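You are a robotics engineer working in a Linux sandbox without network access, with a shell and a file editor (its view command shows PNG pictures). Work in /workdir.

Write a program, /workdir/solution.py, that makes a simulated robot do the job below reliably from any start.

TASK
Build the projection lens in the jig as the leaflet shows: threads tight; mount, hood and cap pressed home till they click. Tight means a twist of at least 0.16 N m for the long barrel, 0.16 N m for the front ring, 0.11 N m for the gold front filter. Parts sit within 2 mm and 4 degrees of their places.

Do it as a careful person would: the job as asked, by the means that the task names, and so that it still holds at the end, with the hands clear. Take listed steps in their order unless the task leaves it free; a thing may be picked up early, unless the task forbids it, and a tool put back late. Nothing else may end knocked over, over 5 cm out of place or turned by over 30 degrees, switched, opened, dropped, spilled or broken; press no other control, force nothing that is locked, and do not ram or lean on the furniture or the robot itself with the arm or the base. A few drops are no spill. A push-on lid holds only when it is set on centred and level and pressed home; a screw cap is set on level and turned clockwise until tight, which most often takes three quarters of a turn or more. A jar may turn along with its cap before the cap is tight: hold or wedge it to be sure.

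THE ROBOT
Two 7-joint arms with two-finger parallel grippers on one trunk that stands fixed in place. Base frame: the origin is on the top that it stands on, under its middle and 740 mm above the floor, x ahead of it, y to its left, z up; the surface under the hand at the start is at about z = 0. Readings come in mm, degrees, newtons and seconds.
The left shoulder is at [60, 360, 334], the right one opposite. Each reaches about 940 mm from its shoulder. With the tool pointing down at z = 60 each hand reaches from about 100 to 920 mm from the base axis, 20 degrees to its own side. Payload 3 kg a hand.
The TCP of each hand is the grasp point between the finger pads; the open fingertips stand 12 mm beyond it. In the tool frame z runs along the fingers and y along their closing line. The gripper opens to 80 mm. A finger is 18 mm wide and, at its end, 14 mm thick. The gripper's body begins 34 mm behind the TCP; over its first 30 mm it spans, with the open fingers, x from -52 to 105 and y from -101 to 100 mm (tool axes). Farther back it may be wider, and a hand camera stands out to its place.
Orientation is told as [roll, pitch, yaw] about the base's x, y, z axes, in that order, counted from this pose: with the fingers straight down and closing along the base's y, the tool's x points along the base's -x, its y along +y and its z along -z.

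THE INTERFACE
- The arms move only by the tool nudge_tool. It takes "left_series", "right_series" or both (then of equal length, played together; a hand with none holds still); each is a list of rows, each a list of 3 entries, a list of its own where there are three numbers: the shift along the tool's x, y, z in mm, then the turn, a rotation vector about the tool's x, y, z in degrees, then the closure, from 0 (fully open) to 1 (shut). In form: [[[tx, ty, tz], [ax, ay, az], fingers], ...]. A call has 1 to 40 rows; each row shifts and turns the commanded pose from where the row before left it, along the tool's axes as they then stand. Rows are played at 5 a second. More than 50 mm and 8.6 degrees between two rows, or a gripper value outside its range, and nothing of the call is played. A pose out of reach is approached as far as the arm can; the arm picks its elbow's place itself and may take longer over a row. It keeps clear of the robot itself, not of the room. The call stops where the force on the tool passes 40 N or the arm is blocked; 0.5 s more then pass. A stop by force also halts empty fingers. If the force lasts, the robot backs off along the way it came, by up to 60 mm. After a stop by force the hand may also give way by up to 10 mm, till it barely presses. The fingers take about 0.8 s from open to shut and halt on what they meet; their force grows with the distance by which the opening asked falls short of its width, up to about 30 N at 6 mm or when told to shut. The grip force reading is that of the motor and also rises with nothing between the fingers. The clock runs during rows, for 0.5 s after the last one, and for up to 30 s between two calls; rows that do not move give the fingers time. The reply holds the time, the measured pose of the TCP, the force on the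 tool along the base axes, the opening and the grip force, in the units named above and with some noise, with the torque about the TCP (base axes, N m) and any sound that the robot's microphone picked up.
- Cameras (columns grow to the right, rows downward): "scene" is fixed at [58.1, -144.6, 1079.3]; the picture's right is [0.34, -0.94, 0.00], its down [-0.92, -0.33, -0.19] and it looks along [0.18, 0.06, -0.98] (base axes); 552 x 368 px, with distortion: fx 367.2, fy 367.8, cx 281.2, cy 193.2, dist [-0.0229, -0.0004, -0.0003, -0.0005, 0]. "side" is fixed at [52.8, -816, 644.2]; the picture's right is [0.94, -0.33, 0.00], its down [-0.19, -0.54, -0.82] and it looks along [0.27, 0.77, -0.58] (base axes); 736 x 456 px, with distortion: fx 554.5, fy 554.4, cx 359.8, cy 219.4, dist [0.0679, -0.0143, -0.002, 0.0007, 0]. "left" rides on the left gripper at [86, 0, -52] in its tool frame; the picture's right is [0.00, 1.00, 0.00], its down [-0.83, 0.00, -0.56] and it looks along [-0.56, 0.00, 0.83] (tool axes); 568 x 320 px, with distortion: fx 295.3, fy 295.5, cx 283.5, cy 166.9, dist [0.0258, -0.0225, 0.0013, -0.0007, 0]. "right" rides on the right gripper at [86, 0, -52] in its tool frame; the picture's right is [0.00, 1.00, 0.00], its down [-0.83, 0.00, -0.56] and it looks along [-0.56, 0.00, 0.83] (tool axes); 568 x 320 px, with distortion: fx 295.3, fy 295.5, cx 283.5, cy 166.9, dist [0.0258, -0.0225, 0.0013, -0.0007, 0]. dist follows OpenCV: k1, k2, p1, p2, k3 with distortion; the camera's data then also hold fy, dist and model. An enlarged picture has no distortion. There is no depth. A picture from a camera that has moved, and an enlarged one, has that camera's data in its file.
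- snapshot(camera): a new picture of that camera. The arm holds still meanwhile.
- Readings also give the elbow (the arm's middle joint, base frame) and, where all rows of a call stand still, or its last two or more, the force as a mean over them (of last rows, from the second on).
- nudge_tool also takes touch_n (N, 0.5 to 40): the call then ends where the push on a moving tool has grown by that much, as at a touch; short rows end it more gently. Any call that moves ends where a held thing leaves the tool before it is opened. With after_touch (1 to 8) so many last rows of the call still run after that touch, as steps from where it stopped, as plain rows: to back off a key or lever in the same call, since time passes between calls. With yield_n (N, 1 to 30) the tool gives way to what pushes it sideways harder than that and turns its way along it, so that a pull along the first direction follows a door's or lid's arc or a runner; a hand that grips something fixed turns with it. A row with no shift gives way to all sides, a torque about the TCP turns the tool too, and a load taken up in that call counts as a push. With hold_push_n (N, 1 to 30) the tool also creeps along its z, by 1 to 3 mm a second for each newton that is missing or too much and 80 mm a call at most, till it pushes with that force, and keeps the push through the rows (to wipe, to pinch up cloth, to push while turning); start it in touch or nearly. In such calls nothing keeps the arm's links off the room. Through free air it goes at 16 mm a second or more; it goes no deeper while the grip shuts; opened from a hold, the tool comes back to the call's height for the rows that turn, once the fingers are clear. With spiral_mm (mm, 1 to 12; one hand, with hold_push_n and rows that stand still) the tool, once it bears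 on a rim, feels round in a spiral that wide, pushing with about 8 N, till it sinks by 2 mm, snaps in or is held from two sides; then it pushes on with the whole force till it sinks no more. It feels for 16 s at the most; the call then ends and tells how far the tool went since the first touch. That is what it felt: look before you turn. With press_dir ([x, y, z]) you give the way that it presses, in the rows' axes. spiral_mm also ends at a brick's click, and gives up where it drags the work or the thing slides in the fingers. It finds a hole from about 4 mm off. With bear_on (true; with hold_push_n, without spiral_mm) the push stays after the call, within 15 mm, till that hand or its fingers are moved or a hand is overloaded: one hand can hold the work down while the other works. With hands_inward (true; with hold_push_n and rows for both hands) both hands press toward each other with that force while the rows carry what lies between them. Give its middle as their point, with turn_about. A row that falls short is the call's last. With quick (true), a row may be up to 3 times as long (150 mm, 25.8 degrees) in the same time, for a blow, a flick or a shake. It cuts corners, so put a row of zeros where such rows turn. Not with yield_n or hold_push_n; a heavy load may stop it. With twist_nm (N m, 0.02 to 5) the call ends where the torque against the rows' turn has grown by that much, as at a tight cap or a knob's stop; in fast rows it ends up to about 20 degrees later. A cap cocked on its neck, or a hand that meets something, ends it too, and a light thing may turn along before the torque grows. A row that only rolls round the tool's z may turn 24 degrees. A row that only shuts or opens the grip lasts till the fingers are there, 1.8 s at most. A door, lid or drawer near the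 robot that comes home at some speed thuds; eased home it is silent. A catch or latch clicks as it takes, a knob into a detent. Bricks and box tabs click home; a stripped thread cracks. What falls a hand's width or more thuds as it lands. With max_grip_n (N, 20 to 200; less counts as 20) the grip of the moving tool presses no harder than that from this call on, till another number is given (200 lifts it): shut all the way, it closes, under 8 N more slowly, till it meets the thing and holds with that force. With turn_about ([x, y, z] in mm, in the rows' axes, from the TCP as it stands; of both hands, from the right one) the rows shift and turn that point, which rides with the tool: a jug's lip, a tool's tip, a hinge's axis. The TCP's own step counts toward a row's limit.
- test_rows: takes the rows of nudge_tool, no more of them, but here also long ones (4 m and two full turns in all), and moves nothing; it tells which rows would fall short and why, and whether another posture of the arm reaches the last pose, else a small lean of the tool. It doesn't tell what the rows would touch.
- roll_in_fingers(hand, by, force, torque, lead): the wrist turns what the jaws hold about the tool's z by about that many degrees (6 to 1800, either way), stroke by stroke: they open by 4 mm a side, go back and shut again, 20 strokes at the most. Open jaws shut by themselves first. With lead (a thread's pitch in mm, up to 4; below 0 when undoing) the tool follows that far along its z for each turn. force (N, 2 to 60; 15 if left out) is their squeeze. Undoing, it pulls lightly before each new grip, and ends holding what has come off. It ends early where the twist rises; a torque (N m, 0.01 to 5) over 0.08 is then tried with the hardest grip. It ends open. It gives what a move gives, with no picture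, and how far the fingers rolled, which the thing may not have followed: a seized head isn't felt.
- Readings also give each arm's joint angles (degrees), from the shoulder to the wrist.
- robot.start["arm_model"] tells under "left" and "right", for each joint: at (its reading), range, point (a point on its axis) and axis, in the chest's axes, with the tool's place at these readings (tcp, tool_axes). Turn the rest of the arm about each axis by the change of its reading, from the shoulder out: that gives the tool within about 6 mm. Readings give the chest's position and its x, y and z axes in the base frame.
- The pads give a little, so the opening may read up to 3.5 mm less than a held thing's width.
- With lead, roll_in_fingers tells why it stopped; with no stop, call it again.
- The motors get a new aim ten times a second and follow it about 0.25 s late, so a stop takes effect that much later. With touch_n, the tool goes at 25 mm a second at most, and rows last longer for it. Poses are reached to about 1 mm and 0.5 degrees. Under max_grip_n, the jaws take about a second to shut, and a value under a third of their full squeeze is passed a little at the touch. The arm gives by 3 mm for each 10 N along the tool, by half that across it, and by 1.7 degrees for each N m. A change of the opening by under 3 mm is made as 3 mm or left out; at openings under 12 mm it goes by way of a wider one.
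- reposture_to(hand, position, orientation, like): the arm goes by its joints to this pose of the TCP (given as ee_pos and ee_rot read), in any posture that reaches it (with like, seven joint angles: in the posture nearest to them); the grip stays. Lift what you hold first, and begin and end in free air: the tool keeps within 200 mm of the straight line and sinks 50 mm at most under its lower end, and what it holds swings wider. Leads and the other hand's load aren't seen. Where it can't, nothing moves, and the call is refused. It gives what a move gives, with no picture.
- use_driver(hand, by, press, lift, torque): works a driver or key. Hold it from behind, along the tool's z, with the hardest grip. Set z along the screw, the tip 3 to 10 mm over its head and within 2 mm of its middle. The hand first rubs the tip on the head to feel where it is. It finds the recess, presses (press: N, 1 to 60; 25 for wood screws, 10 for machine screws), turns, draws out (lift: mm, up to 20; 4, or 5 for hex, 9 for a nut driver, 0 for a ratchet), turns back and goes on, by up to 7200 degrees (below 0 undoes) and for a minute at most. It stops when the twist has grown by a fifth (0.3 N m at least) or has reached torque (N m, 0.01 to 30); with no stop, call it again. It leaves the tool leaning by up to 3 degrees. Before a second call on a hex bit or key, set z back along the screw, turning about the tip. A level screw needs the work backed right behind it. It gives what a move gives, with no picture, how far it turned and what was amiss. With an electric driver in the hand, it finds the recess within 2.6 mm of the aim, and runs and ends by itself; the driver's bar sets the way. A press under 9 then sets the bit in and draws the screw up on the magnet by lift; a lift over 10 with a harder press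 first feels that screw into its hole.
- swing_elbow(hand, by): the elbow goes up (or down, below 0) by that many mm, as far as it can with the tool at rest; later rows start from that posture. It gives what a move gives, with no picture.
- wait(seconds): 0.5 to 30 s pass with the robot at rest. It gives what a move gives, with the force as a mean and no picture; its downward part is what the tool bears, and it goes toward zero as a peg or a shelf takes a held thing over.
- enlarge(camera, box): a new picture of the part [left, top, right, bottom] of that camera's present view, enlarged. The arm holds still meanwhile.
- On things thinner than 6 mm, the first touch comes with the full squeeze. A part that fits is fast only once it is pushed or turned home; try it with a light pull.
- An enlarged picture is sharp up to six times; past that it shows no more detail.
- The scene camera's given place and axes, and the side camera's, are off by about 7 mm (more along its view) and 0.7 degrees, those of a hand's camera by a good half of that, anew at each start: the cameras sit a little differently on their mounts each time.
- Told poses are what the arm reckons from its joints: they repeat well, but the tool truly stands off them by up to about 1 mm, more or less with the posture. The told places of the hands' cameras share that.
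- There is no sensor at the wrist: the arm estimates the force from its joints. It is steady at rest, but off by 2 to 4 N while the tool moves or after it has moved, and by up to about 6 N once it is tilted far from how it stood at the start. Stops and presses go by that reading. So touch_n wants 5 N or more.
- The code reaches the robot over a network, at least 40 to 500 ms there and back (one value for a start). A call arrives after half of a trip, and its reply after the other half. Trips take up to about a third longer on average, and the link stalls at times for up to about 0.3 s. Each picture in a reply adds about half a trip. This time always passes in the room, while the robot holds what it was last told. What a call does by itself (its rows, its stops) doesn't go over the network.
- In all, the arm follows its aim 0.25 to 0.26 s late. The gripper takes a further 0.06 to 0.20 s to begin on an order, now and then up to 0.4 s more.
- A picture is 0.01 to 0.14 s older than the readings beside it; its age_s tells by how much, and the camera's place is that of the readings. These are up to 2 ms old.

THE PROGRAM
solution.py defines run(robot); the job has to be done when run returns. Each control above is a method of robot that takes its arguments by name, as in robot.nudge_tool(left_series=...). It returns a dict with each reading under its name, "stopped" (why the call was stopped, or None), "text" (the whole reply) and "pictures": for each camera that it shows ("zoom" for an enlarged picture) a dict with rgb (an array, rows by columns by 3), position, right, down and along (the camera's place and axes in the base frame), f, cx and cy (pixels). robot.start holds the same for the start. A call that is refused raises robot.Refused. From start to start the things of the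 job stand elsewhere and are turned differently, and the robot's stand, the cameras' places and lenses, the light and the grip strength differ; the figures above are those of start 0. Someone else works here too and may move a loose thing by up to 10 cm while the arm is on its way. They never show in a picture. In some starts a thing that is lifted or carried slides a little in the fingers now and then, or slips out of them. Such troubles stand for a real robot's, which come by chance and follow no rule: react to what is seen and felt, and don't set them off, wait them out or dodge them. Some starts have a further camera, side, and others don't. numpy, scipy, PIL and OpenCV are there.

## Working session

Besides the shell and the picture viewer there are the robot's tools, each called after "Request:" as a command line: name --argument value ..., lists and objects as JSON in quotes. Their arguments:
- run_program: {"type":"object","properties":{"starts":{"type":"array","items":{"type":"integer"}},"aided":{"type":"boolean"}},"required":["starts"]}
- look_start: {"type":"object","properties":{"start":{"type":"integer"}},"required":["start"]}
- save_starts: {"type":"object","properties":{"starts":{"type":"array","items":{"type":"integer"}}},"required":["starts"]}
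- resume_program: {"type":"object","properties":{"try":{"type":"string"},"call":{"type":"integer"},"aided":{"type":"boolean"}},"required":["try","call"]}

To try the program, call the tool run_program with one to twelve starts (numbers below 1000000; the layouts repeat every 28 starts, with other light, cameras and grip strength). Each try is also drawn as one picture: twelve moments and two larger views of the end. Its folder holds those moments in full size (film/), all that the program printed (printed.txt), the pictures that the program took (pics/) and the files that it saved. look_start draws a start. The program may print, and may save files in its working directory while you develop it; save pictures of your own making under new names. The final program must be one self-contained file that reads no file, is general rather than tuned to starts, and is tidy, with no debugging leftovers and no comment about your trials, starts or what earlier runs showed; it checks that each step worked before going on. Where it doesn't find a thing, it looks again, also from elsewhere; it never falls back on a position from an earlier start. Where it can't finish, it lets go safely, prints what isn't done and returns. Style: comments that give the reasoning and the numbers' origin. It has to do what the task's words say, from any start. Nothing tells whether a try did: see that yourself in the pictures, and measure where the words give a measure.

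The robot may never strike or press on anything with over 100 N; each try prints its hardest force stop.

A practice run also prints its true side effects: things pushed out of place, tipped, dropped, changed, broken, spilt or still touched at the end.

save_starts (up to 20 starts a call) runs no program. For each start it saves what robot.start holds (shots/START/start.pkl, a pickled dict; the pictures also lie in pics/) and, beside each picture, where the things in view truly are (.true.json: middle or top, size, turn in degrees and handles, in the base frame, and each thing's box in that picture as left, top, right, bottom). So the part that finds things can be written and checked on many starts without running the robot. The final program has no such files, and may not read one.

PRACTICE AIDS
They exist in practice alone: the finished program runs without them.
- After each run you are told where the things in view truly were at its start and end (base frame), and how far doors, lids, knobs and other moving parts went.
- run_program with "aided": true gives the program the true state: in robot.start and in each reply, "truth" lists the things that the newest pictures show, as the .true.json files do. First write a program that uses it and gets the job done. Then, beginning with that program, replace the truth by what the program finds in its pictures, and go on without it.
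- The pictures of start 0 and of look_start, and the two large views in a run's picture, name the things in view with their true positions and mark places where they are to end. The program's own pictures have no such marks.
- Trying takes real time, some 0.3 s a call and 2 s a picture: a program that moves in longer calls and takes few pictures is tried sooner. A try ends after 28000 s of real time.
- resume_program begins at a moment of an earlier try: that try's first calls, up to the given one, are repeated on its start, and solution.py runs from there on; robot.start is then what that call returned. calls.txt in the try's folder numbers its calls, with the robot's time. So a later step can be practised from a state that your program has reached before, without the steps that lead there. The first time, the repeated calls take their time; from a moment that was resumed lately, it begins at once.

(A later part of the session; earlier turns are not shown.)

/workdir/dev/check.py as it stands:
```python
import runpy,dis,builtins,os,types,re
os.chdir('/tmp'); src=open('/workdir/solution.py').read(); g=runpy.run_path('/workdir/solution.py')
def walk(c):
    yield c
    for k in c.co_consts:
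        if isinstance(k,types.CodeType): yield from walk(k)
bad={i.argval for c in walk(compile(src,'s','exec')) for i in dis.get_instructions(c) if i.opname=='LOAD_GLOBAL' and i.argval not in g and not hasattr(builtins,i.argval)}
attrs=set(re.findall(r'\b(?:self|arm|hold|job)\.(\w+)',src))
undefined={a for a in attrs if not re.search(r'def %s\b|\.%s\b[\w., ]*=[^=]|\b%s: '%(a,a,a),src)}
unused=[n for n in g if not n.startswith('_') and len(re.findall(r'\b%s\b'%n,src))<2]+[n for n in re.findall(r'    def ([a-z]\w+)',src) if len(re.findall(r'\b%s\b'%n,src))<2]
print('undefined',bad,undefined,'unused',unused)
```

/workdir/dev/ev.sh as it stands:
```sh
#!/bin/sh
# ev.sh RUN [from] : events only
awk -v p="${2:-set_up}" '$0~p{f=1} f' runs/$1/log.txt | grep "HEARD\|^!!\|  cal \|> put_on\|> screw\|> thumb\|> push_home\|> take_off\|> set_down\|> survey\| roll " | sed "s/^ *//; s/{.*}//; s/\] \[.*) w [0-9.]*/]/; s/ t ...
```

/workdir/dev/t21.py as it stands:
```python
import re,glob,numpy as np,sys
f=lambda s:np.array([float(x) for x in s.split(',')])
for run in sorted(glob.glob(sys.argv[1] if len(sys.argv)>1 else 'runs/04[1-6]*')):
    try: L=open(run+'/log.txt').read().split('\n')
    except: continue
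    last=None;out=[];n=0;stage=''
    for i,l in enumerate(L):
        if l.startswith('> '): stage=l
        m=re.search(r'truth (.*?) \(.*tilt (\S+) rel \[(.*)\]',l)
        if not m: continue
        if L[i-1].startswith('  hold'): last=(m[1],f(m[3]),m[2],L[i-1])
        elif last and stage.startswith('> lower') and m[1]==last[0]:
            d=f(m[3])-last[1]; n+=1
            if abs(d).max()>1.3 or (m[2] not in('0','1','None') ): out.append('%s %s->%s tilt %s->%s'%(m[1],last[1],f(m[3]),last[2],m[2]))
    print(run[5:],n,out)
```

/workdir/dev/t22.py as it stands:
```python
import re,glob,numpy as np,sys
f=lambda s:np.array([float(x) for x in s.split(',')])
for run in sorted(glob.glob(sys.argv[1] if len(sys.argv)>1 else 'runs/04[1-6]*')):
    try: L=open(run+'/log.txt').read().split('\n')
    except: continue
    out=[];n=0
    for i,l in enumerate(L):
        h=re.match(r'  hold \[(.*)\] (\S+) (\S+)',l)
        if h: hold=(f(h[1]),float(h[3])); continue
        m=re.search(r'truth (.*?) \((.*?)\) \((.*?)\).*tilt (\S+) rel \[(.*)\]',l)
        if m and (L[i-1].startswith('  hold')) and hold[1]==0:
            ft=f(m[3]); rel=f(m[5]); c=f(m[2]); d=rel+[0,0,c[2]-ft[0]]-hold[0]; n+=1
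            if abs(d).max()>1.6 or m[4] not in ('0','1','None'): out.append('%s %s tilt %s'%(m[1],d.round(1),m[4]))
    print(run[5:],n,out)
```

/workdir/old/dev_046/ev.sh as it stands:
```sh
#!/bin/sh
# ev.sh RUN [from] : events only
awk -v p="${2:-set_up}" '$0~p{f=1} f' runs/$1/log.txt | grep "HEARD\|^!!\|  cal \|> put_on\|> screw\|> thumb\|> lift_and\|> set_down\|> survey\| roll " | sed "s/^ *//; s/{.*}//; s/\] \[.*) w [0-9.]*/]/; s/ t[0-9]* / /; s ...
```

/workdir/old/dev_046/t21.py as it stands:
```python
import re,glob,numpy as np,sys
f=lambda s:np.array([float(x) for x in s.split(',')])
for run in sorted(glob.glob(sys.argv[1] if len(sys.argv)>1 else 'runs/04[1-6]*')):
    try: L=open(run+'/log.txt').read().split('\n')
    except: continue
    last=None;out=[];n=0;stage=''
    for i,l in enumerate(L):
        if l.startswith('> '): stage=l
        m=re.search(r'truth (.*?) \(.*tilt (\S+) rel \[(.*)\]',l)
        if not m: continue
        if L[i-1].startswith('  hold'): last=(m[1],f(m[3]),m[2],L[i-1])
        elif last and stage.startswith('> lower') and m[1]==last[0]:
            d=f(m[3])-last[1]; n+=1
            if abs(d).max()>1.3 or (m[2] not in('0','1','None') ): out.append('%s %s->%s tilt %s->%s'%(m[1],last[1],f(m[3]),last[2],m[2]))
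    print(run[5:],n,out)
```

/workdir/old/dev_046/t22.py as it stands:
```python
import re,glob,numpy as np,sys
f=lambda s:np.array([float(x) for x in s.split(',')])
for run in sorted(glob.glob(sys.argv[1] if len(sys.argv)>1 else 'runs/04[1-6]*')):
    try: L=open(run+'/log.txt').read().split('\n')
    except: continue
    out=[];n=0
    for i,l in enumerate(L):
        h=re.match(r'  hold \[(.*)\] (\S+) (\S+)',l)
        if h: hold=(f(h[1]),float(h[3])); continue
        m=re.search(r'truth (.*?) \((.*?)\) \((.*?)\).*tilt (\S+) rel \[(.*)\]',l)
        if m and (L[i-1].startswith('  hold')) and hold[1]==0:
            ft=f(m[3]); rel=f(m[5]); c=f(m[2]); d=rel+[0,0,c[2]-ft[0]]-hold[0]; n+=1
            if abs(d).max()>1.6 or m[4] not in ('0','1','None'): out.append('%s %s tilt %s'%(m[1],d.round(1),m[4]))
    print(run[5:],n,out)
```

Request:
run_program --starts '[121,122,123,124,125,126,127,128,129,130]' --aided true

```text
start 121: the program ran to its end; ended at 1460 s after 1153 calls; force stops 0; side effects: none; picture: runs/052_start121/film.png
truly, at the start (base frame, mm): gold lens cell middle [280.0, 263.0, 8.0], turned 6.0 degrees; spacer ring middle [456.0, 31.0, 7.0], turned 175.0 degrees; red lens cell middle [136.0, 131.0, 8.0], turned 116.0 degrees; aperture stop middle [208.0, 273.0, 7.0], turned -127.0 degrees; green lens cell middle [334.0, 401.0, 8.0], turned 19.0 degrees; spacer ring middle [372.0, 207.0, 7.0], turned 159.0 degrees; blue lens cell middle [450.0, -93.0, 8.0], turned -75.0 degrees; aperture ring middle [216.0, -300.0, 8.0], turned -58.0 degrees; orange trim ring middle [309.0, -161.0, 6.0], turned -107.0 degrees; ribbed focus ring middle [344.0, -246.0, 22.0], turned -73.0 degrees; square lens mount middle [217.0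, 170.0, 10.0], turned -179.0 degrees; long barrel middle [443.0, -240.0, 25.0], turned 64.0 degrees; front ring middle [614.0, -361.0, 10.0], turned 54.0 degrees; gold front filter middle [87.0, -71.0, 7.0], turned -113.0 degrees; lens hood middle [186.0, 20.0, 14.0], turned -138.0 degrees; white lens cap middle [422.0, -449.0, 8.0], turned -66.0 degrees
truly, at the end (base frame, mm): gold lens cell middle [340.0, -20.0, 34.0], turned -45.0 degrees; spacer ring middle [340.0, -20.0, 45.0], turned -105.0 degrees; red lens cell middle [340.0, -20.0, 56.0], turned 54.0 degrees; aperture stop middle [340.0, -20.0, 66.0], turned 152.0 degrees; green lens cell middle [340.0, -20.0, 77.0], turned -73.0 degrees; spacer ring middle [340.0, -20.0, 88.0], turned 97.0 degrees; blue lens cell middle [340.0, -20.0, 99.0], turned -172.0 degrees; aperture ring middle [340.0, -19.0, 35.0], turned 112.0 degrees; orange trim ring middle [340.0, -20.0, 49.0], turned -3.0 degrees; ribbed focus ring middle [340.0, -20.0, 76.0], turned -78.0 degrees; square lens mount middle [340.0, -20.0, 20.0], turned 91.0 degrees; long barrel middle [340.0, -20.0, 65.0], turned -160.0 degrees; front ring middle [340.0, -20.0, 109.0], turned 38.0 degrees; lens hood middle [340.0, -20.0, 134.0], turned 163.0 degrees; white lens cap middle [340.0, -20.0, 149.0], turned -37.0 degrees
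the front ring is no longer in the hand; looking again
the white cap is no longer in the hand; looking again
The lens is built.
calls 1153 time 1460.2

start 122: the program ran to its end; ended at 1956 s after 1044 calls; force stops 0; side effects: none; picture: runs/052_start122/film.png
truly, at the start (base frame, mm): gold lens cell middle [260.0, 214.0, 8.0], turned -98.0 degrees; spacer ring middle [318.0, 62.0, 7.0], turned 73.0 degrees; red lens cell middle [505.0, -54.0, 8.0], turned -178.0 degrees; aperture stop middle [392.0, -10.0, 7.0], turned 26.0 degrees; green lens cell middle [216.0, 50.0, 8.0], turned 20.0 degrees; spacer ring middle [459.0, 22.0, 7.0], turned -21.0 degrees; blue lens cell middle [576.0, 160.0, 8.0], turned -96.0 degrees; aperture ring middle [184.0, -350.0, 8.0], turned -9.0 degrees; orange trim ring middle [496.0, -162.0, 6.0], turned 65.0 degrees; ribbed focus ring middle [192.0, -223.0, 22.0], turned 161.0 degrees; square lens mount middle [241.0, -57.0, 10.0], turned -25.0 degrees; long barrel middle [411.0, -505.0, 25.0], turned -79.0 degrees; front ring middle [428.0, -402.0, 10.0], turned -100.0 degrees; gold front filter middle [309.0, -419.0, 7.0], turned 74.0 degrees; lens hood middle [592.0, -398.0, 14.0], turned -149.0 degrees; white lens cap middle [397.0, -251.0, 8.0], turned -93.0 degrees
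truly, at the end (base frame, mm): gold lens cell middle [390.0, -120.0, 34.0], turned 78.0 degrees; spacer ring middle [390.0, -120.0, 88.0], turned 10.0 degrees; red lens cell middle [390.0, -120.0, 56.0], turned 55.0 degrees; aperture stop middle [390.0, -120.0, 67.0], turned -20.0 degrees; green lens cell middle [390.0, -120.0, 77.0], turned -28.0 degrees; spacer ring middle [390.0, -120.0, 45.0], turned -57.0 degrees; blue lens cell middle [390.0, -120.0, 99.0], turned -171.0 degrees; aperture ring middle [390.0, -120.0, 35.0], turned -42.0 degrees; orange trim ring middle [390.0, -121.0, 49.0], turned 80.0 degrees; ribbed focus ring middle [390.0, -120.0, 76.0], turned -85.0 degrees; square lens mount middle [390.0, -120.0, 20.0], turned -90.0 degrees; long barrel middle [390.0, -120.0, 65.0], turned 171.0 degrees; front ring middle [390.0, -120.0, 109.0], turned -108.0 degrees; gold front filter middle [390.0, -120.0, 123.0], turned 75.0 degrees; lens hood middle [390.0, -120.0, 134.0], turned 176.0 degrees; white lens cap middle [390.0, -120.0, 149.0], turned -105.0 degrees
the gold cell is not where it was seen; looking again
the focus ring is no longer in the hand; looking again
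the white cap catches 3.7 mm above its place; looking again
The lens is built.
calls 1044 time 1955.4

start 123: the program did not end by itself; ended at 135 s after 143 calls; force stops 0; side effects: none; picture: runs/052_start123/film.png
truly, at the start (base frame, mm): gold lens cell middle [470.0, 61.0, 8.0], turned 167.0 degrees; spacer ring middle [354.0, 143.0, 7.0], turned 98.0 degrees; red lens cell middle [268.0, 183.0, 8.0], turned -22.0 degrees; aperture stop middle [274.0, 113.0, 7.0], turned -69.0 degrees; green lens cell middle [78.0, 180.0, 8.0], turned -150.0 degrees; spacer ring middle [177.0, 3.0, 7.0], turned -84.0 degrees; blue lens cell middle [305.0, 379.0, 8.0], turned -49.0 degrees; aperture ring middle [350.0, -164.0, 8.0], turned 54.0 degrees; orange trim ring middle [452.0, -43.0, 6.0], turned 23.0 degrees; ribbed focus ring middle [153.0, -209.0, 22.0], turned -27.0 degrees; square lens mount middle [357.0, 292.0, 10.0], turned -78.0 degrees; long barrel middle [456.0, -373.0, 25.0], turned -95.0 degrees; front ring middle [214.0, -93.0, 10.0], turned -39.0 degrees; gold front filter middle [298.0, -286.0, 7.0], turned -143.0 degrees; lens hood middle [445.0, -225.0, 14.0], turned 79.0 degrees; white lens cap middle [367.0, -427.0, 8.0], turned 90.0 degrees
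truly, at the end (base frame, mm): gold lens cell middle [470.0, 61.0, 8.0], turned 167.0 degrees; spacer ring middle [354.0, 143.0, 7.0], turned 98.0 degrees; red lens cell middle [268.0, 183.0, 8.0], turned -22.0 degrees; aperture stop middle [274.0, 113.0, 7.0], turned -69.0 degrees; green lens cell middle [78.0, 180.0, 8.0], turned -150.0 degrees; spacer ring middle [177.0, 3.0, 7.0], turned -84.0 degrees; blue lens cell middle [305.0, 379.0, 8.0], turned -49.0 degrees; aperture ring middle [350.0, -164.0, 8.0], turned 54.0 degrees; orange trim ring middle [452.0, -43.0, 6.0], turned 23.0 degrees; ribbed focus ring middle [153.0, -209.0, 22.0], turned -27.0 degrees; square lens mount middle [357.0, 292.0, 10.0], turned -78.0 degrees; long barrel middle [456.0, -373.0, 25.0], turned -95.0 degrees; front ring middle [214.0, -93.0, 10.0], turned -39.0 degrees; gold front filter middle [298.0, -286.0, 7.0], turned -143.0 degrees; lens hood middle [445.0, -225.0, 14.0], turned 79.0 degrees; white lens cap middle [367.0, -427.0, 8.0], turned 90.0 degrees

start 124: the simulator could not run this start; take another

start 125: the program ran to its end; ended at 1637 s after 1225 calls; force stops 1, the hardest at 41 N; side effects: none; picture: runs/052_start125/film.png
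truly, at the start (base frame, mm): gold lens cell middle [437.0, 50.0, 8.0], turned 171.0 degrees; spacer ring middle [306.0, 127.0, 7.0], turned 48.0 degrees; red lens cell middle [377.0, 224.0, 8.0], turned -3.0 degrees; aperture stop middle [283.0, 4.0, 7.0], turned -37.0 degrees; green lens cell middle [219.0, 79.0, 8.0], turned -88.0 degrees; spacer ring middle [485.0, 202.0, 7.0], turned 70.0 degrees; blue lens cell middle [162.0, 211.0, 8.0], turned -81.0 degrees; aperture ring middle [429.0, -395.0, 8.0], turned 99.0 degrees; orange trim ring middle [209.0, -334.0, 6.0], turned 40.0 degrees; ribbed focus ring middle [361.0, -518.0, 22.0], turned -11.0 degrees; square lens mount middle [446.0, -95.0, 10.0], turned 177.0 degrees; long barrel middle [350.0, -290.0, 25.0], turned 70.0 degrees; front ring middle [172.0, -44.0, 10.0], turned 70.0 degrees; gold front filter middle [237.0, -439.0, 7.0], turned -31.0 degrees; lens hood middle [208.0, -233.0, 14.0], turned 166.0 degrees; white lens cap middle [574.0, -445.0, 8.0], turned 86.0 degrees
truly, at the end (base frame, mm): gold lens cell middle [340.0, -120.0, 34.0], turned -149.0 degrees; spacer ring middle [340.0, -120.0, 45.0], turned 11.0 degrees; red lens cell middle [340.0, -120.0, 56.0], turned -50.0 degrees; aperture stop middle [340.0, -120.0, 67.0], turned -65.0 degrees; green lens cell middle [340.0, -120.0, 77.0], turned -146.0 degrees; spacer ring middle [340.0, -120.0, 88.0], turned 11.0 degrees; blue lens cell middle [340.0, -120.0, 99.0], turned -151.0 degrees; aperture ring middle [340.0, -120.0, 35.0], turned 103.0 degrees; orange trim ring middle [340.0, -121.0, 49.0], turned -147.0 degrees; ribbed focus ring middle [340.0, -120.0, 76.0], turned 33.0 degrees; square lens mount middle [340.0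, -120.0, 20.0], turned -179.0 degrees; long barrel middle [340.0, -120.0, 65.0], turned -105.0 degrees; front ring middle [340.0, -120.0, 109.0], turned -1.0 degrees; gold front filter middle [340.0, -120.0, 123.0], turned -28.0 degrees; lens hood middle [340.0, -120.0, 134.0], turned 149.0 degrees; white lens cap middle [340.0, -120.0, 149.0], turned 63.0 degrees
the front ring is not where it was seen; looking again
The lens is built.
calls 1225 time 1636.8

start 126: the program ran to its end; ended at 1524 s after 1048 calls; force stops 0; side effects: none; picture: runs/052_start126/film.png
truly, at the start (base frame, mm): gold lens cell middle [199.0, 191.0, 8.0], turned -150.0 degrees; spacer ring middle [444.0, 272.0, 7.0], turned 17.0 degrees; red lens cell middle [259.0, 61.0, 8.0], turned -77.0 degrees; aperture stop middle [229.0, 256.0, 7.0], turned 80.0 degrees; green lens cell middle [564.0, 244.0, 8.0], turned 32.0 degrees; spacer ring middle [431.0, 109.0, 7.0], turned -157.0 degrees; blue lens cell middle [361.0, 156.0, 8.0], turned 84.0 degrees; aperture ring middle [198.0, -278.0, 8.0], turned 35.0 degrees; orange trim ring middle [434.0, -194.0, 6.0], turned 61.0 degrees; ribbed focus ring middle [398.0, -382.0, 22.0], turned -78.0 degrees; square lens mount middle [230.0, -121.0, 10.0], turned 111.0 degrees; long barrel middle [304.0, -324.0, 25.0], turned 124.0 degrees; front ring middle [567.0, -301.0, 10.0], turned -154.0 degrees; gold front filter middle [346.0, -243.0, 7.0], turned -74.0 degrees; lens hood middle [508.0, 104.0, 14.0], turned 5.0 degrees; white lens cap middle [333.0, -154.0, 8.0], turned -132.0 degrees
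truly, at the end (base frame, mm): gold lens cell middle [390.0, -20.0, 34.0], turned 155.0 degrees; spacer ring middle [390.0, -20.0, 88.0], turned -50.0 degrees; red lens cell middle [390.0, -20.0, 56.0], turned -125.0 degrees; aperture stop middle [390.0, -20.0, 66.0], turned -28.0 degrees; green lens cell middle [390.0, -20.0, 77.0], turned -36.0 degrees; spacer ring middle [389.0, -20.0, 45.0], turned -130.0 degrees; blue lens cell middle [390.0, -20.0, 99.0], turned 29.0 degrees; aperture ring middle [390.0, -20.0, 35.0], turned 138.0 degrees; orange trim ring middle [390.0, -20.0, 49.0], turned 27.0 degrees; ribbed focus ring middle [390.0, -20.0, 76.0], turned -70.0 degrees; square lens mount middle [390.0, -20.0, 20.0], turned 89.0 degrees; long barrel middle [390.0, -20.0, 65.0], turned 100.0 degrees; front ring middle [390.0, -20.0, 109.0], turned -174.0 degrees; gold front filter middle [390.0, -20.0, 123.0], turned -89.0 degrees; lens hood middle [390.0, -20.0, 134.0], turned 34.0 degrees; white lens cap middle [390.0, -20.0, 149.0], turned -164.0 degrees
the long barrel is no longer in the hand; looking again
the front ring is no longer in the hand; looking again
The lens is built.
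calls 1048 time 1523.9

start 127: the program did not end by itself; ended at 130 s after 143 calls; force stops 0; side effects: none; picture: runs/052_start127/film.png
truly, at the start (base frame, mm): gold lens cell middle [406.0, 78.0, 8.0], turned 73.0 degrees; spacer ring middle [190.0, 167.0, 7.0], turned 144.0 degrees; red lens cell middle [102.0, 226.0, 8.0], turned -63.0 degrees; aperture stop middle [301.0, 180.0, 7.0], turned 34.0 degrees; green lens cell middle [441.0, 181.0, 8.0], turned -100.0 degrees; spacer ring middle [277.0, 362.0, 7.0], turned 33.0 degrees; blue lens cell middle [263.0, -127.0, 8.0], turned -76.0 degrees; aperture ring middle [363.0, -157.0, 8.0], turned 157.0 degrees; orange trim ring middle [435.0, -23.0, 6.0], turned -25.0 degrees; ribbed focus ring middle [532.0, -277.0, 22.0], turned 5.0 degrees; square lens mount middle [202.0, 19.0, 10.0], turned 89.0 degrees; long barrel middle [454.0, -380.0, 25.0], turned 163.0 degrees; front ring middle [472.0, -188.0, 10.0], turned 102.0 degrees; gold front filter middle [338.0, -289.0, 7.0], turned 119.0 degrees; lens hood middle [217.0, -336.0, 14.0], turned 113.0 degrees; white lens cap middle [341.0, -430.0, 8.0], turned -87.0 degrees
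truly, at the end (base frame, mm): gold lens cell middle [406.0, 78.0, 8.0], turned 73.0 degrees; spacer ring middle [190.0, 167.0, 7.0], turned 144.0 degrees; red lens cell middle [102.0, 226.0, 8.0], turned -63.0 degrees; aperture stop middle [301.0, 180.0, 7.0], turned 34.0 degrees; green lens cell middle [441.0, 181.0, 8.0], turned -100.0 degrees; spacer ring middle [277.0, 362.0, 7.0], turned 33.0 degrees; blue lens cell middle [263.0, -127.0, 8.0], turned -76.0 degrees; aperture ring middle [363.0, -157.0, 8.0], turned 157.0 degrees; orange trim ring middle [435.0, -23.0, 6.0], turned -25.0 degrees; ribbed focus ring middle [532.0, -277.0, 22.0], turned 5.0 degrees; square lens mount middle [202.0, 19.0, 10.0], turned 89.0 degrees; long barrel middle [454.0, -380.0, 25.0], turned 163.0 degrees; front ring middle [472.0, -188.0, 10.0], turned 102.0 degrees; gold front filter middle [338.0, -289.0, 7.0], turned 119.0 degrees; lens hood middle [217.0, -336.0, 14.0], turned 113.0 degrees; white lens cap middle [341.0, -430.0, 8.0], turned -87.0 degrees

start 128: the program ran to its end; ended at 1344 s after 953 calls; force stops 0; side effects: none; picture: runs/052_start128/film.png
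truly, at the start (base frame, mm): gold lens cell middle [514.0, 334.0, 8.0], turned -87.0 degrees; spacer ring middle [118.0, 224.0, 7.0], turned -131.0 degrees; red lens cell middle [442.0, 415.0, 8.0], turned -37.0 degrees; aperture stop middle [393.0, -45.0, 7.0], turned -129.0 degrees; green lens cell middle [254.0, 504.0, 8.0], turned -53.0 degrees; spacer ring middle [275.0, -58.0, 7.0], turned 120.0 degrees; blue lens cell middle [441.0, 232.0, 8.0], turned -142.0 degrees; aperture ring middle [499.0, 83.0, 8.0], turned -25.0 degrees; orange trim ring middle [363.0, -133.0, 6.0], turned 111.0 degrees; ribbed focus ring middle [151.0, 36.0, 22.0], turned -144.0 degrees; square lens mount middle [320.0, 265.0, 10.0], turned -3.0 degrees; long barrel middle [480.0, -335.0, 25.0], turned 69.0 degrees; front ring middle [514.0, -216.0, 10.0], turned 142.0 degrees; gold front filter middle [348.0, -334.0, 7.0], turned 82.0 degrees; lens hood middle [499.0, -29.0, 14.0], turned -161.0 degrees; white lens cap middle [269.0, -207.0, 8.0], turned 135.0 degrees
truly, at the end (base frame, mm): gold lens cell middle [390.0, 80.0, 34.0], turned -156.0 degrees; spacer ring middle [390.0, 80.0, 88.0], turned 18.0 degrees; red lens cell middle [390.0, 80.0, 56.0], turned -136.0 degrees; aperture stop middle [390.0, 80.0, 67.0], turned -164.0 degrees; green lens cell middle [390.0, 80.0, 77.0], turned -27.0 degrees; spacer ring middle [390.0, 80.0, 45.0], turned 99.0 degrees; blue lens cell middle [390.0, 80.0, 99.0], turned 164.0 degrees; aperture ring middle [390.0, 80.0, 35.0], turned -122.0 degrees; orange trim ring middle [390.0, 80.0, 49.0], turned 82.0 degrees; ribbed focus ring middle [390.0, 80.0, 76.0], turned -129.0 degrees; square lens mount middle [390.0, 80.0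, 20.0], turned -89.0 degrees; long barrel middle [390.0, 80.0, 65.0], turned -171.0 degrees; front ring middle [390.0, 80.0, 109.0], turned 132.0 degrees; gold front filter middle [390.0, 80.0, 123.0], turned 86.0 degrees; lens hood middle [390.0, 80.0, 134.0], turned -141.0 degrees; white lens cap middle [390.0, 80.0, 149.0], turned 118.0 degrees
the spacer ring catches 3.9 mm above its place; looking again
The lens is built.
calls 953 time 1344.2

start 129: the program ran to its end; ended at 1340 s after 1014 calls; force stops 0; side effects: none; picture: runs/052_start129/film.png
truly, at the start (base frame, mm): gold lens cell middle [326.0, 55.0, 8.0], turned 151.0 degrees; spacer ring middle [398.0, 171.0, 7.0], turned -22.0 degrees; red lens cell middle [128.0, -45.0, 8.0], turned -164.0 degrees; aperture stop middle [161.0, -143.0, 7.0], turned -52.0 degrees; green lens cell middle [396.0, 44.0, 8.0], turned 104.0 degrees; spacer ring middle [280.0, 170.0, 7.0], turned 89.0 degrees; blue lens cell middle [220.0, 79.0, 8.0], turned -50.0 degrees; aperture ring middle [240.0, -413.0, 8.0], turned -148.0 degrees; orange trim ring middle [101.0, -234.0, 6.0], turned 41.0 degrees; ribbed focus ring middle [335.0, -483.0, 22.0], turned 72.0 degrees; square lens mount middle [290.0, -191.0, 10.0], turned -36.0 degrees; long barrel middle [446.0, -440.0, 25.0], turned -94.0 degrees; front ring middle [221.0, -41.0, 10.0], turned -59.0 degrees; gold front filter middle [388.0, -309.0, 7.0], turned 134.0 degrees; lens hood middle [418.0, -196.0, 14.0], turned -7.0 degrees; white lens cap middle [285.0, -325.0, 8.0], turned -96.0 degrees
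truly, at the end (base frame, mm): gold lens cell middle [340.0, -70.0, 34.0], turned 89.0 degrees; spacer ring middle [340.0, -70.0, 88.0], turned -47.0 degrees; red lens cell middle [340.0, -70.0, 56.0], turned 177.0 degrees; aperture stop middle [340.0, -70.0, 66.0], turned -79.0 degrees; green lens cell middle [340.0, -70.0, 77.0], turned 54.0 degrees; spacer ring middle [340.0, -70.0, 45.0], turned 39.0 degrees; blue lens cell middle [340.0, -70.0, 99.0], turned -110.0 degrees; aperture ring middle [340.0, -70.0, 35.0], turned 51.0 degrees; orange trim ring middle [339.0, -70.0, 49.0], turned -72.0 degrees; ribbed focus ring middle [340.0, -71.0, 76.0], turned 119.0 degrees; square lens mount middle [340.0, -70.0, 20.0], turned -90.0 degrees; long barrel middle [340.0, -70.0, 65.0], turned 123.0 degrees; front ring middle [340.0, -70.0, 109.0], turned -163.0 degrees; gold front filter middle [340.0, -70.0, 123.0], turned 130.0 degrees; lens hood middle [340.0, -70.0, 134.0], turned 59.0 degrees; white lens cap middle [340.0, -70.0, 149.0], turned -116.0 degrees
the spacer ring is no longer in the hand; looking again
the gold front filter is no longer in the hand; looking again
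The lens is built.
calls 1014 time 1339.5

start 130: the program ran to its end; ended at 1824 s after 1460 calls; force stops 0; side effects: none; picture: runs/052_start130/film.png
truly, at the start (base frame, mm): gold lens cell middle [197.0, -50.0, 8.0], turned 175.0 degrees; spacer ring middle [268.0, -50.0, 7.0], turned 6.0 degrees; red lens cell middle [264.0, 111.0, 8.0], turned -10.0 degrees; aperture stop middle [209.0, 293.0, 7.0], turned -66.0 degrees; green lens cell middle [347.0, 99.0, 8.0], turned 89.0 degrees; spacer ring middle [155.0, 113.0, 7.0], turned -178.0 degrees; blue lens cell middle [427.0, -20.0, 8.0], turned -27.0 degrees; aperture ring middle [340.0, -260.0, 8.0], turned 98.0 degrees; orange trim ring middle [140.0, -251.0, 6.0], turned -171.0 degrees; ribbed focus ring middle [635.0, -502.0, 22.0], turned -118.0 degrees; square lens mount middle [504.0, -30.0, 10.0], turned -107.0 degrees; long barrel middle [410.0, -443.0, 25.0], turned 75.0 degrees; front ring middle [268.0, -165.0, 10.0], turned 102.0 degrees; gold front filter middle [485.0, -233.0, 7.0], turned 15.0 degrees; lens hood middle [502.0, -124.0, 14.0], turned 138.0 degrees; white lens cap middle [294.0, -434.0, 8.0], turned -180.0 degrees
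truly, at the end (base frame, mm): gold lens cell middle [390.0, -120.0, 34.0], turned -179.0 degrees; spacer ring middle [390.0, -120.0, 45.0], turned -62.0 degrees; red lens cell middle [390.0, -120.0, 56.0], turned -57.0 degrees; aperture stop middle [390.0, -120.0, 66.0], turned -125.0 degrees; green lens cell middle [390.0, -120.0, 77.0], turned 31.0 degrees; spacer ring middle [390.0, -120.0, 88.0], turned 166.0 degrees; blue lens cell middle [390.0, -120.0, 99.0], turned -77.0 degrees; aperture ring middle [391.0, -120.0, 35.0], turned 71.0 degrees; orange trim ring middle [390.0, -120.0, 49.0], turned 34.0 degrees; ribbed focus ring middle [390.0, -120.0, 76.0], turned -99.0 degrees; square lens mount middle [390.0, -120.0, 20.0], turned -179.0 degrees; long barrel middle [390.0, -120.0, 65.0], turned -21.0 degrees; front ring middle [390.0, -120.0, 109.0], turned 71.0 degrees; gold front filter middle [390.0, -120.0, 123.0], turned -43.0 degrees; lens hood middle [390.0, -120.0, 134.0], turned 145.0 degrees; white lens cap middle [390.0, -120.0, 149.0], turned 33.0 degrees
the square mount catches 3.2 mm above its place; looking again
the square mount is no longer in the hand; looking again
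The lens is built.
calls 1460 time 1824.1
```

```bash
cd /workdir; for s in 123 127 124; do echo == $s; ls runs/052_start$s 2>&1 | tr '\n' ' '; cat runs/052_start$s/printed.txt | tail -5; tail -3 runs/052_start$s/log.txt | cut -c1-200; tail -2 runs/052_start$s/calls.txt; stat -c %y runs/052_start$s/log.txt; done; free -m; cat /sys/fs/cgroup/memory.max /sys/fs/cgroup/memory.events /sys/fs/cgroup/memory.peak 2>/dev/null; dmesg 2>/dev/null | tail -3; grep -n "things\|> survey" runs/052_start128/log.txt | head -3 | cut -c1-80; grep -m1 -A1 "  things" runs/052_start128/log.txt | tail -1;  grep -A12 -m1 "  things" runs/052_start128/log.txt | grep -m1 "#" | cut -c1-50
```

```text
== 123
calls.txt film film.png log.txt pics printed.txt solution.py      #115 t125 r nudg 5  [420.6, -400.0, 329.8] [0.2, 35.8, 0.1] F [0.5, -2.3, 2.5] T (0.13, -0.09, -0.06) w 80.00    
     #124 t129 r nudg 9  [299.9, -140.4, 331.4] [0.2, 40.1, 0.2] F [1.5, 0.4, -0.1] T (-0.16, -0.01, -0.15) w 80.00    
     #134 t133 r nudg 6  [470.2, -40.4, 331.2] [-0.1, 25.0, 0.0] F [1.6, -1.4, 1.2] T (-0.04, 0.12, 0.03) w 80.00    
142 134.8 s enlarge
143 135.0 s enlarge
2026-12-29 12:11:19.552629451 +0000
== 127
calls.txt film film.png log.txt pics printed.txt solution.py      #115 t121 r nudg 5  [419.2, -399.9, 330.8] [0.1, 36.2, 0.0] F [0.2, -1.9, 0.2] T (0.21, -0.21, -0.09) w 80.20    
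     #124 t125 r nudg 9  [299.4, -140.2, 329.6] [-0.4, 40.0, 0.1] F [-0.3, -1.5, -0.4] T (0.34, 0.09, -0.05) w 80.20    
     #134 t128 r nudg 6  [469.7, -40.4, 329.4] [0.0, 24.9, 0.0] F [-1.0, 1.0, 0.9] T (0.01, -0.12, 0.15) w 80.20    
142 129.4 s enlarge
143 129.6 s enlarge
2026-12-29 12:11:27.563640378 +0000
== 124
log.txt pics printed.txt solution.py      #115 t166 r nudg 5  [420.0, -399.9, 330.2] [0.1, 36.1, -0.1] F [0.0, 1.8, 1.4] T (-0.32, 0.05, 0.20) w 80.00    
     #124 t174 r nudg 9  [299.4, -139.2, 329.4] [-0.2, 39.8, 0.0] F [0.4, 1.5, 2.3] T (-0.48, -0.04, 0.02) w 80.00    
     #131 t180 r nudg 6  [470.7, -40.1, 329.4] [0.0, 25.0, -0.2] F [-0.1, -0.2, 2.3] T (-0.24, -0.05, 0.00) w 80.00    
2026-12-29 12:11:32.399640582 +0000
               total        used        free      shared  buff/cache   available
Mem:            3984         338        3562          13         313        3645
Swap:              0           0           0
36:> survey
48:  things (<aperture ring [499.0, 85.4, 0.0, 0.0]>, <spacer ring [272.9, -58.5
582:> survey
> put_on square mount
     #148 t134 r nudg 15  [499.6, -480.9, 350.3] [tail: cannot open 'runs/052_start124/calls.txt' for reading: No such file or directory
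```

```bash
cd /workdir; for s in 121 122 125 126 128 129 130; do echo "== $s"; dev/ev.sh 052_start$s | grep -v "^gold cell$\|^spacer ring$\|^red cell$\|^aperture stop$\|^green cell$\|^blue cell$" | sed 's/#[0-9]* [lr] //g; s/\[[^]]*\]//g; s/cal ([^)]*)//g; s/!! put_on[^|]*|//g; s/roll *//g; s/\.00//g; s/> //g; s/  */ /g; s/set_down/SD/g' | tr '\n' ';' | cut -c1-1100; echo; done; grep -h nearside runs/052*/log.txt | sort | awk '{printf "%s %s %s %s %s %s; ", $2,$(NF-3),$(NF-2),$(NF-1),$NF,""}'
```

```text
== 121
 | |survey;square mount|P| snap;aperture stop|SD;blue cell|SD;long barrel|SD|SD|SCREW|314 pop OFF| snap|720|31 TW|1 TW|1 TW;aperture ring|SD;orange trim ring;focus ring;front ring|!! lower the front ring is no longer in the hand|survey;front ring|SCREW|720|350 TW|2 TW|2 TW;gold front filter|SCREW|720|2 TW|2 TW;lens hood|P| snap;white cap| thud|!! lower the white cap is no longer in the hand|survey;white cap|P| snap|;

== 122
 | |survey;square mount|P| snap;gold cell|!! take the gold cell is not where it was seen|survey;long barrel|SD|SCREW|60 pop OFF| snap|720|275 TW|2 TW|2 TW;aperture ring|SD;orange trim ring;focus ring|!! lower the focus ring is no longer in the hand|survey;focus ring;front ring|SCREW|720|335 TW|2 TW|0 OFF| pop|2 TW|2 TW|LP| snap;gold front filter|SCREW|720|1 TW|2 TW;lens hood|P| snap;white cap| pop|!! lower the white cap catches 3.7 mm above its place|SD|survey;white cap|P| snap|LP| snap|;

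== 125
 | |survey;square mount|P| snap;long barrel|SD|SD|SCREW|720|374 OFF|2 TW|2 TW;aperture ring;orange trim ring|SD;focus ring;front ring|!! take the front ring is not where it was seen|survey;front ring|SCREW|500 pop OFF|569 TW|2 TW|11 TW|LP| snap;gold front filter|SD|SCREW|310 pop OFF|406 TW|9 TW|2 TW|LP| snap;lens hood|P| snap pop|LP| snap;white cap|P| pop| snap| pop|LP| snap|LP| pop|TH| snap|LP| snap|;

== 126
 | |survey;square mount|P| snap;long barrel|SD|SD|!! lower the long barrel is no longer in the hand|survey;long barrel|SD|SD|SCREW|720|351 TW|0 pop OFF| snap|1 TW|1 TW;aperture ring|SD;orange trim ring;focus ring;front ring|!! lower the front ring is no longer in the hand|survey;front ring|SCREW|720|335 TW|1 TW|0 TW;gold front filter|SCREW|720|2 TW|2 TW;lens hood|P| snap;white cap|P| snap|;

== 128
 | |survey;square mount|P| snap;green cell|SD;spacer ring|SD|!! lower the spacer ring catches 3.9 mm above its place|SD|survey;long barrel|SD|SCREW|518 pop OFF| snap|538 OFF|2 TW|1 pop OFF|2 TW|2 TW|LP| snap;aperture ring;orange trim ring;focus ring;front ring|SCREW|720|339 TW|2 TW|0 TW;gold front filter| pop|SCREW|720|2 TW|2 TW|LP| snap;lens hood|P| snap;white cap|P| snap|;

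== 129
 | |survey;square mount|P| snap;spacer ring|!! lower the spacer ring is no longer in the hand|survey;long barrel|SD|SD|SCREW|353 pop OFF| snap|682 TW|1 TW|2 TW;aperture ring|SD;orange trim ring|SD;focus ring;front ring|SCREW|720|349 TW|2 TW|1 TW;gold front filter|!! take the gold front filter is no longer in the hand|survey;gold front filter|SCREW|720|1 TW|2 TW;lens hood|P| snap;white cap|P| snap|;

== 130
 | |survey;square mount|!! lower the square mount catches 3.2 mm above its place|SD|survey;square mount|!! lower the square mount is no longer in the hand|survey;square mount|P| snap;aperture stop|SD;long barrel|SD|SCREW|112 pop OFF| snap|256 pop OFF| snap|672 OFF|2 TW|1 TW;aperture ring;orange trim ring|SD;focus ring;front ring|SCREW|720|350 TW|2 TW|2 TW;gold front filter|SCREW|680 TW|2 TW|2 TW;lens hood|P| snap;white cap|SD|P| snap| pop| snap|;

aperture 0.09 (0.44, 0.29, -0.20) ; aperture 0.12 (0.33, 0.30, -0.21) ; aperture 0.13 (0.31, 0.30, -0.20) ; aperture 0.17 (0.45, 0.30, -0.20) ; aperture 0.18 (0.25, 0.28, -0.20) ; aperture 0.33 (0.06, 0.30, -0.22) ; aperture 0.41 (-0.04, 0.29, -0.20) ; focus 0.08 (-0.65, 0.30, -0.19) ; focus 0.12 (-0.75, 0.31, -0.20) ; focus 0.19 (-0.69, 0.32, -0.16) ; focus 0.20 (-0.70, 0.31, -0.19) ; focus 0.21 (-0.87, 0.30, -0.19) ; focus 0.23 (-0.84, 0.26, -0.21) ; focus 0.32 (-1.01, 0.30, -0.18) ; orange 0.78 (-0.18, 0.91, -1.25) ; orange 0.87 (-0.29, 0.94, -1.28) ; orange 0.98 (-0.83, 0.92, -1.33) ; orange 1.00 (-0.29, 0.96, -1.55) ; orange 1.00 (-0.43, 0.94, -1.53) ; orange 1.00 (-0.54, 0.95, -1.50) ; orange 1.00 (-0.59, 0.93, -1.45) ; 
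```

```bash
cd /workdir; for s in 121 122 126 129 130; do grep -B3 "^!! [a-z_]* .*no longer" runs/052_start$s/log.txt | grep -v "^!! put_on" | awk -v s=$s '/^!!/{print s, $2, $4, $5, "|", p2, "|", p1} /#/{p2=p1; p1=$0}' | sed 's/ T ([^)]*)//g; s/ t[0-9]* / /g; s/nudg //g; s/, / /g; s/  */ /g' | cut -c1-250; done; python3 dev/t21.py 'runs/052*'; python3 dev/t22.py 'runs/052*'
```

```text
121 lower front ring | | #965 r 34 [565.2 -284.4 117.0] [-0.3 0.1 29.7] F [-1.6 -0.7 -0.6] w 0.00 stopped in row 5 (right hand): the held thing left the tool; 
121 lower white cap | #965 r 34 [565.2 -284.4 117.0] [-0.3 0.1 29.7] F [-1.6 -0.7 -0.6] w 0.00 stopped in row 5 (right hand): the held thing left the tool; | #1095 r 25 [409.8 -123.1 180.1] [-0.2 0.2 114.5] F [-1.8 -1.2 0.5] w 8.10 HEARD thud stopped
122 lower focus ring | | #756 l 19 [200.3 -213.7 90.0] [-0.3 -0.2 -124.0] F [0.9 -0.5 1.7] w 0.00 stopped in row 6 (left hand): the held thing left the tool; 
126 lower long barrel | | #388 r 10 [352.7 120.6 220.5] [0.1 -0.2 104.5] F [-1.1 1.6 -2.6] w 7.70 stopped in row 4 (right hand): the held thing left the tool; 
126 lower front ring | #388 r 10 [352.7 120.6 220.5] [0.1 -0.2 104.5] F [-1.1 1.6 -2.6] w 7.70 stopped in row 4 (right hand): the held thing left the tool; | #858 r 30 [548.1 -265.5 114.4] [-0.1 0.2 45.0] F [0.1 -0.4 -1.8] w 0.00 stopped in row 4 (ri
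129 lower spacer ring | | #258 l 11 [369.6 -6.6 111.3] [0.0 0.3 -65.2] F [-0.7 -1.2 0.1] w 6.80 stopped in row 7 (left hand): the held thing left the tool; 
129 take gold front | #890 r 2 [388.6 -309.3 17.4] [0.2 0.2 45.1] F [-0.1 1.5 2.5] w 50.80 | #891 r 3 [388.9 -309.6 48.1] [0.2 0.2 45.0] F [-2.3 2.4 0.5] w 24.20 stopped in row 3 (right hand): the held thing left the tool; 
130 lower square mount | | #248 r 9 [371.9 -45.3 86.3] [0.1 0.0 72.7] F [-0.3 1.1 0.1] w 0.00 stopped in row 4 (right hand): the held thing left the tool; 
052_start121 16 []
052_start122 17 ['gold lens cell [0.1 0.3 8.6]->[2.3 0.2 9.3] tilt 0->0', 'blue lens cell [ 2.7 -0.3  9.1]->[ 2.9  0.9 10.8] tilt 0->0', 'front ring [ 0.  -0.2  7.5]->[0.4 0.  9.6] tilt 0->0', 'white lens cap [ 0.1 -0.1 10.4]->[ 1.2 -0.5 14. ] tilt 0->0']
052_start123 0 []
052_start124 0 []
052_start125 16 []
052_start126 16 ['spacer ring [-1.1  1.  10.3]->[-0.9 -1.  10.3] tilt 0->0', 'spacer ring [ 0.5 -1.  10.3]->[ 1.4  0.4 11.1] tilt 0->0']
052_start127 0 []
052_start128 17 ['spacer ring [ 0.1 -0.2  9.4]->[ 0.5 -0.4 14.5] tilt 0->1']
052_start129 16 []
052_start130 17 []
052_start121 19 ['long barrel [-1.6  0.5  4. ] tilt 92']
052_start122 18 ['spacer ring [ 2.6  0.  -0.8] tilt 0', 'red lens cell [ 1.9  1.  -0.7] tilt 0', 'aperture stop [ 2.7 -0.3 -0.6] tilt 0', 'green lens cell [ 3.6 -0.2  0.1] tilt 0', 'blue lens cell [ 2.2 -0.3 -0.3] tilt 0', 'ribbed focus ring [ 2.2 -0.3  0. ] tilt 0']
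052_start123 0 []
052_start124 0 []
052_start125 17 ['long barrel [-2.1  0.1  3.3] tilt 92']
052_start126 20 ['long barrel [ 1.3 -0.8  3.5] tilt 92', 'long barrel [-1.2  0.2  8.6] tilt 92']
052_start127 0 []
052_start128 17 []
052_start129 18 ['spacer ring [ 0.5 -0.4  1.9] tilt 0', 'long barrel [-0.3 -0.3  3.7] tilt 92']
052_start130 18 []
```

```bash
cd /workdir; ls; ls dev; wc -l dev/p*.py solution.py; cat dev/build.sh; free -m; nproc
```

```text
__pycache__
cal.pkl
cal2.pkl
dev
e33.npy
log.txt
old
pics
runs
shots
solution.py
start0
t10.py
t11.py
t12.py
t13.py
t14.py
t15.py
t16.py
t17.py
t18.py
t6.py
t7.py
t8.py
t9.py
base0.py
brief.sh
build.sh
check.py
cut.sh
ev.sh
hard.txt
mk.sh
off.py
p0_head.py
p1_parts.py
p2_motion.py
p3_vision.py
p4_survey.py
p5_job.py
sheet.py
shots.py
t19.py
t20.py
t21.py
t22.py
t23.py
t24.py
t25.py
tail.py
tmp_consts.py
vis0.py
x_a.py
x_b.py
x_b0.py
x_c.py
x_common.py
x_d.py
x_e.py
x_f.py
x_g.py
x_g0.py
x_h.py
x_i.py
x_m.py
x_r0.py
x_r1.py
x_s.py
    19 dev/p0_head.py
    80 dev/p1_parts.py
   294 dev/p2_motion.py
   143 dev/p3_vision.py
   260 dev/p4_survey.py
   515 dev/p5_job.py
  1404 solution.py
  2715 total
#!/bin/sh
# build.sh [extra files] -> solution.py
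cd /workdir/dev; cat p0_head.py p1_parts.py p2_motion.py p3_vision.py p4_survey.py p5_job.py "$@" > ../solution.py; python3 -m py_compile ../solution.py; wc -l ../solution.py
python3 /workdir/dev/check.py
               total        used        free      shared  buff/cache   available
Mem:            3984         340        3545          13         330        3644
Swap:              0           0           0
2
```

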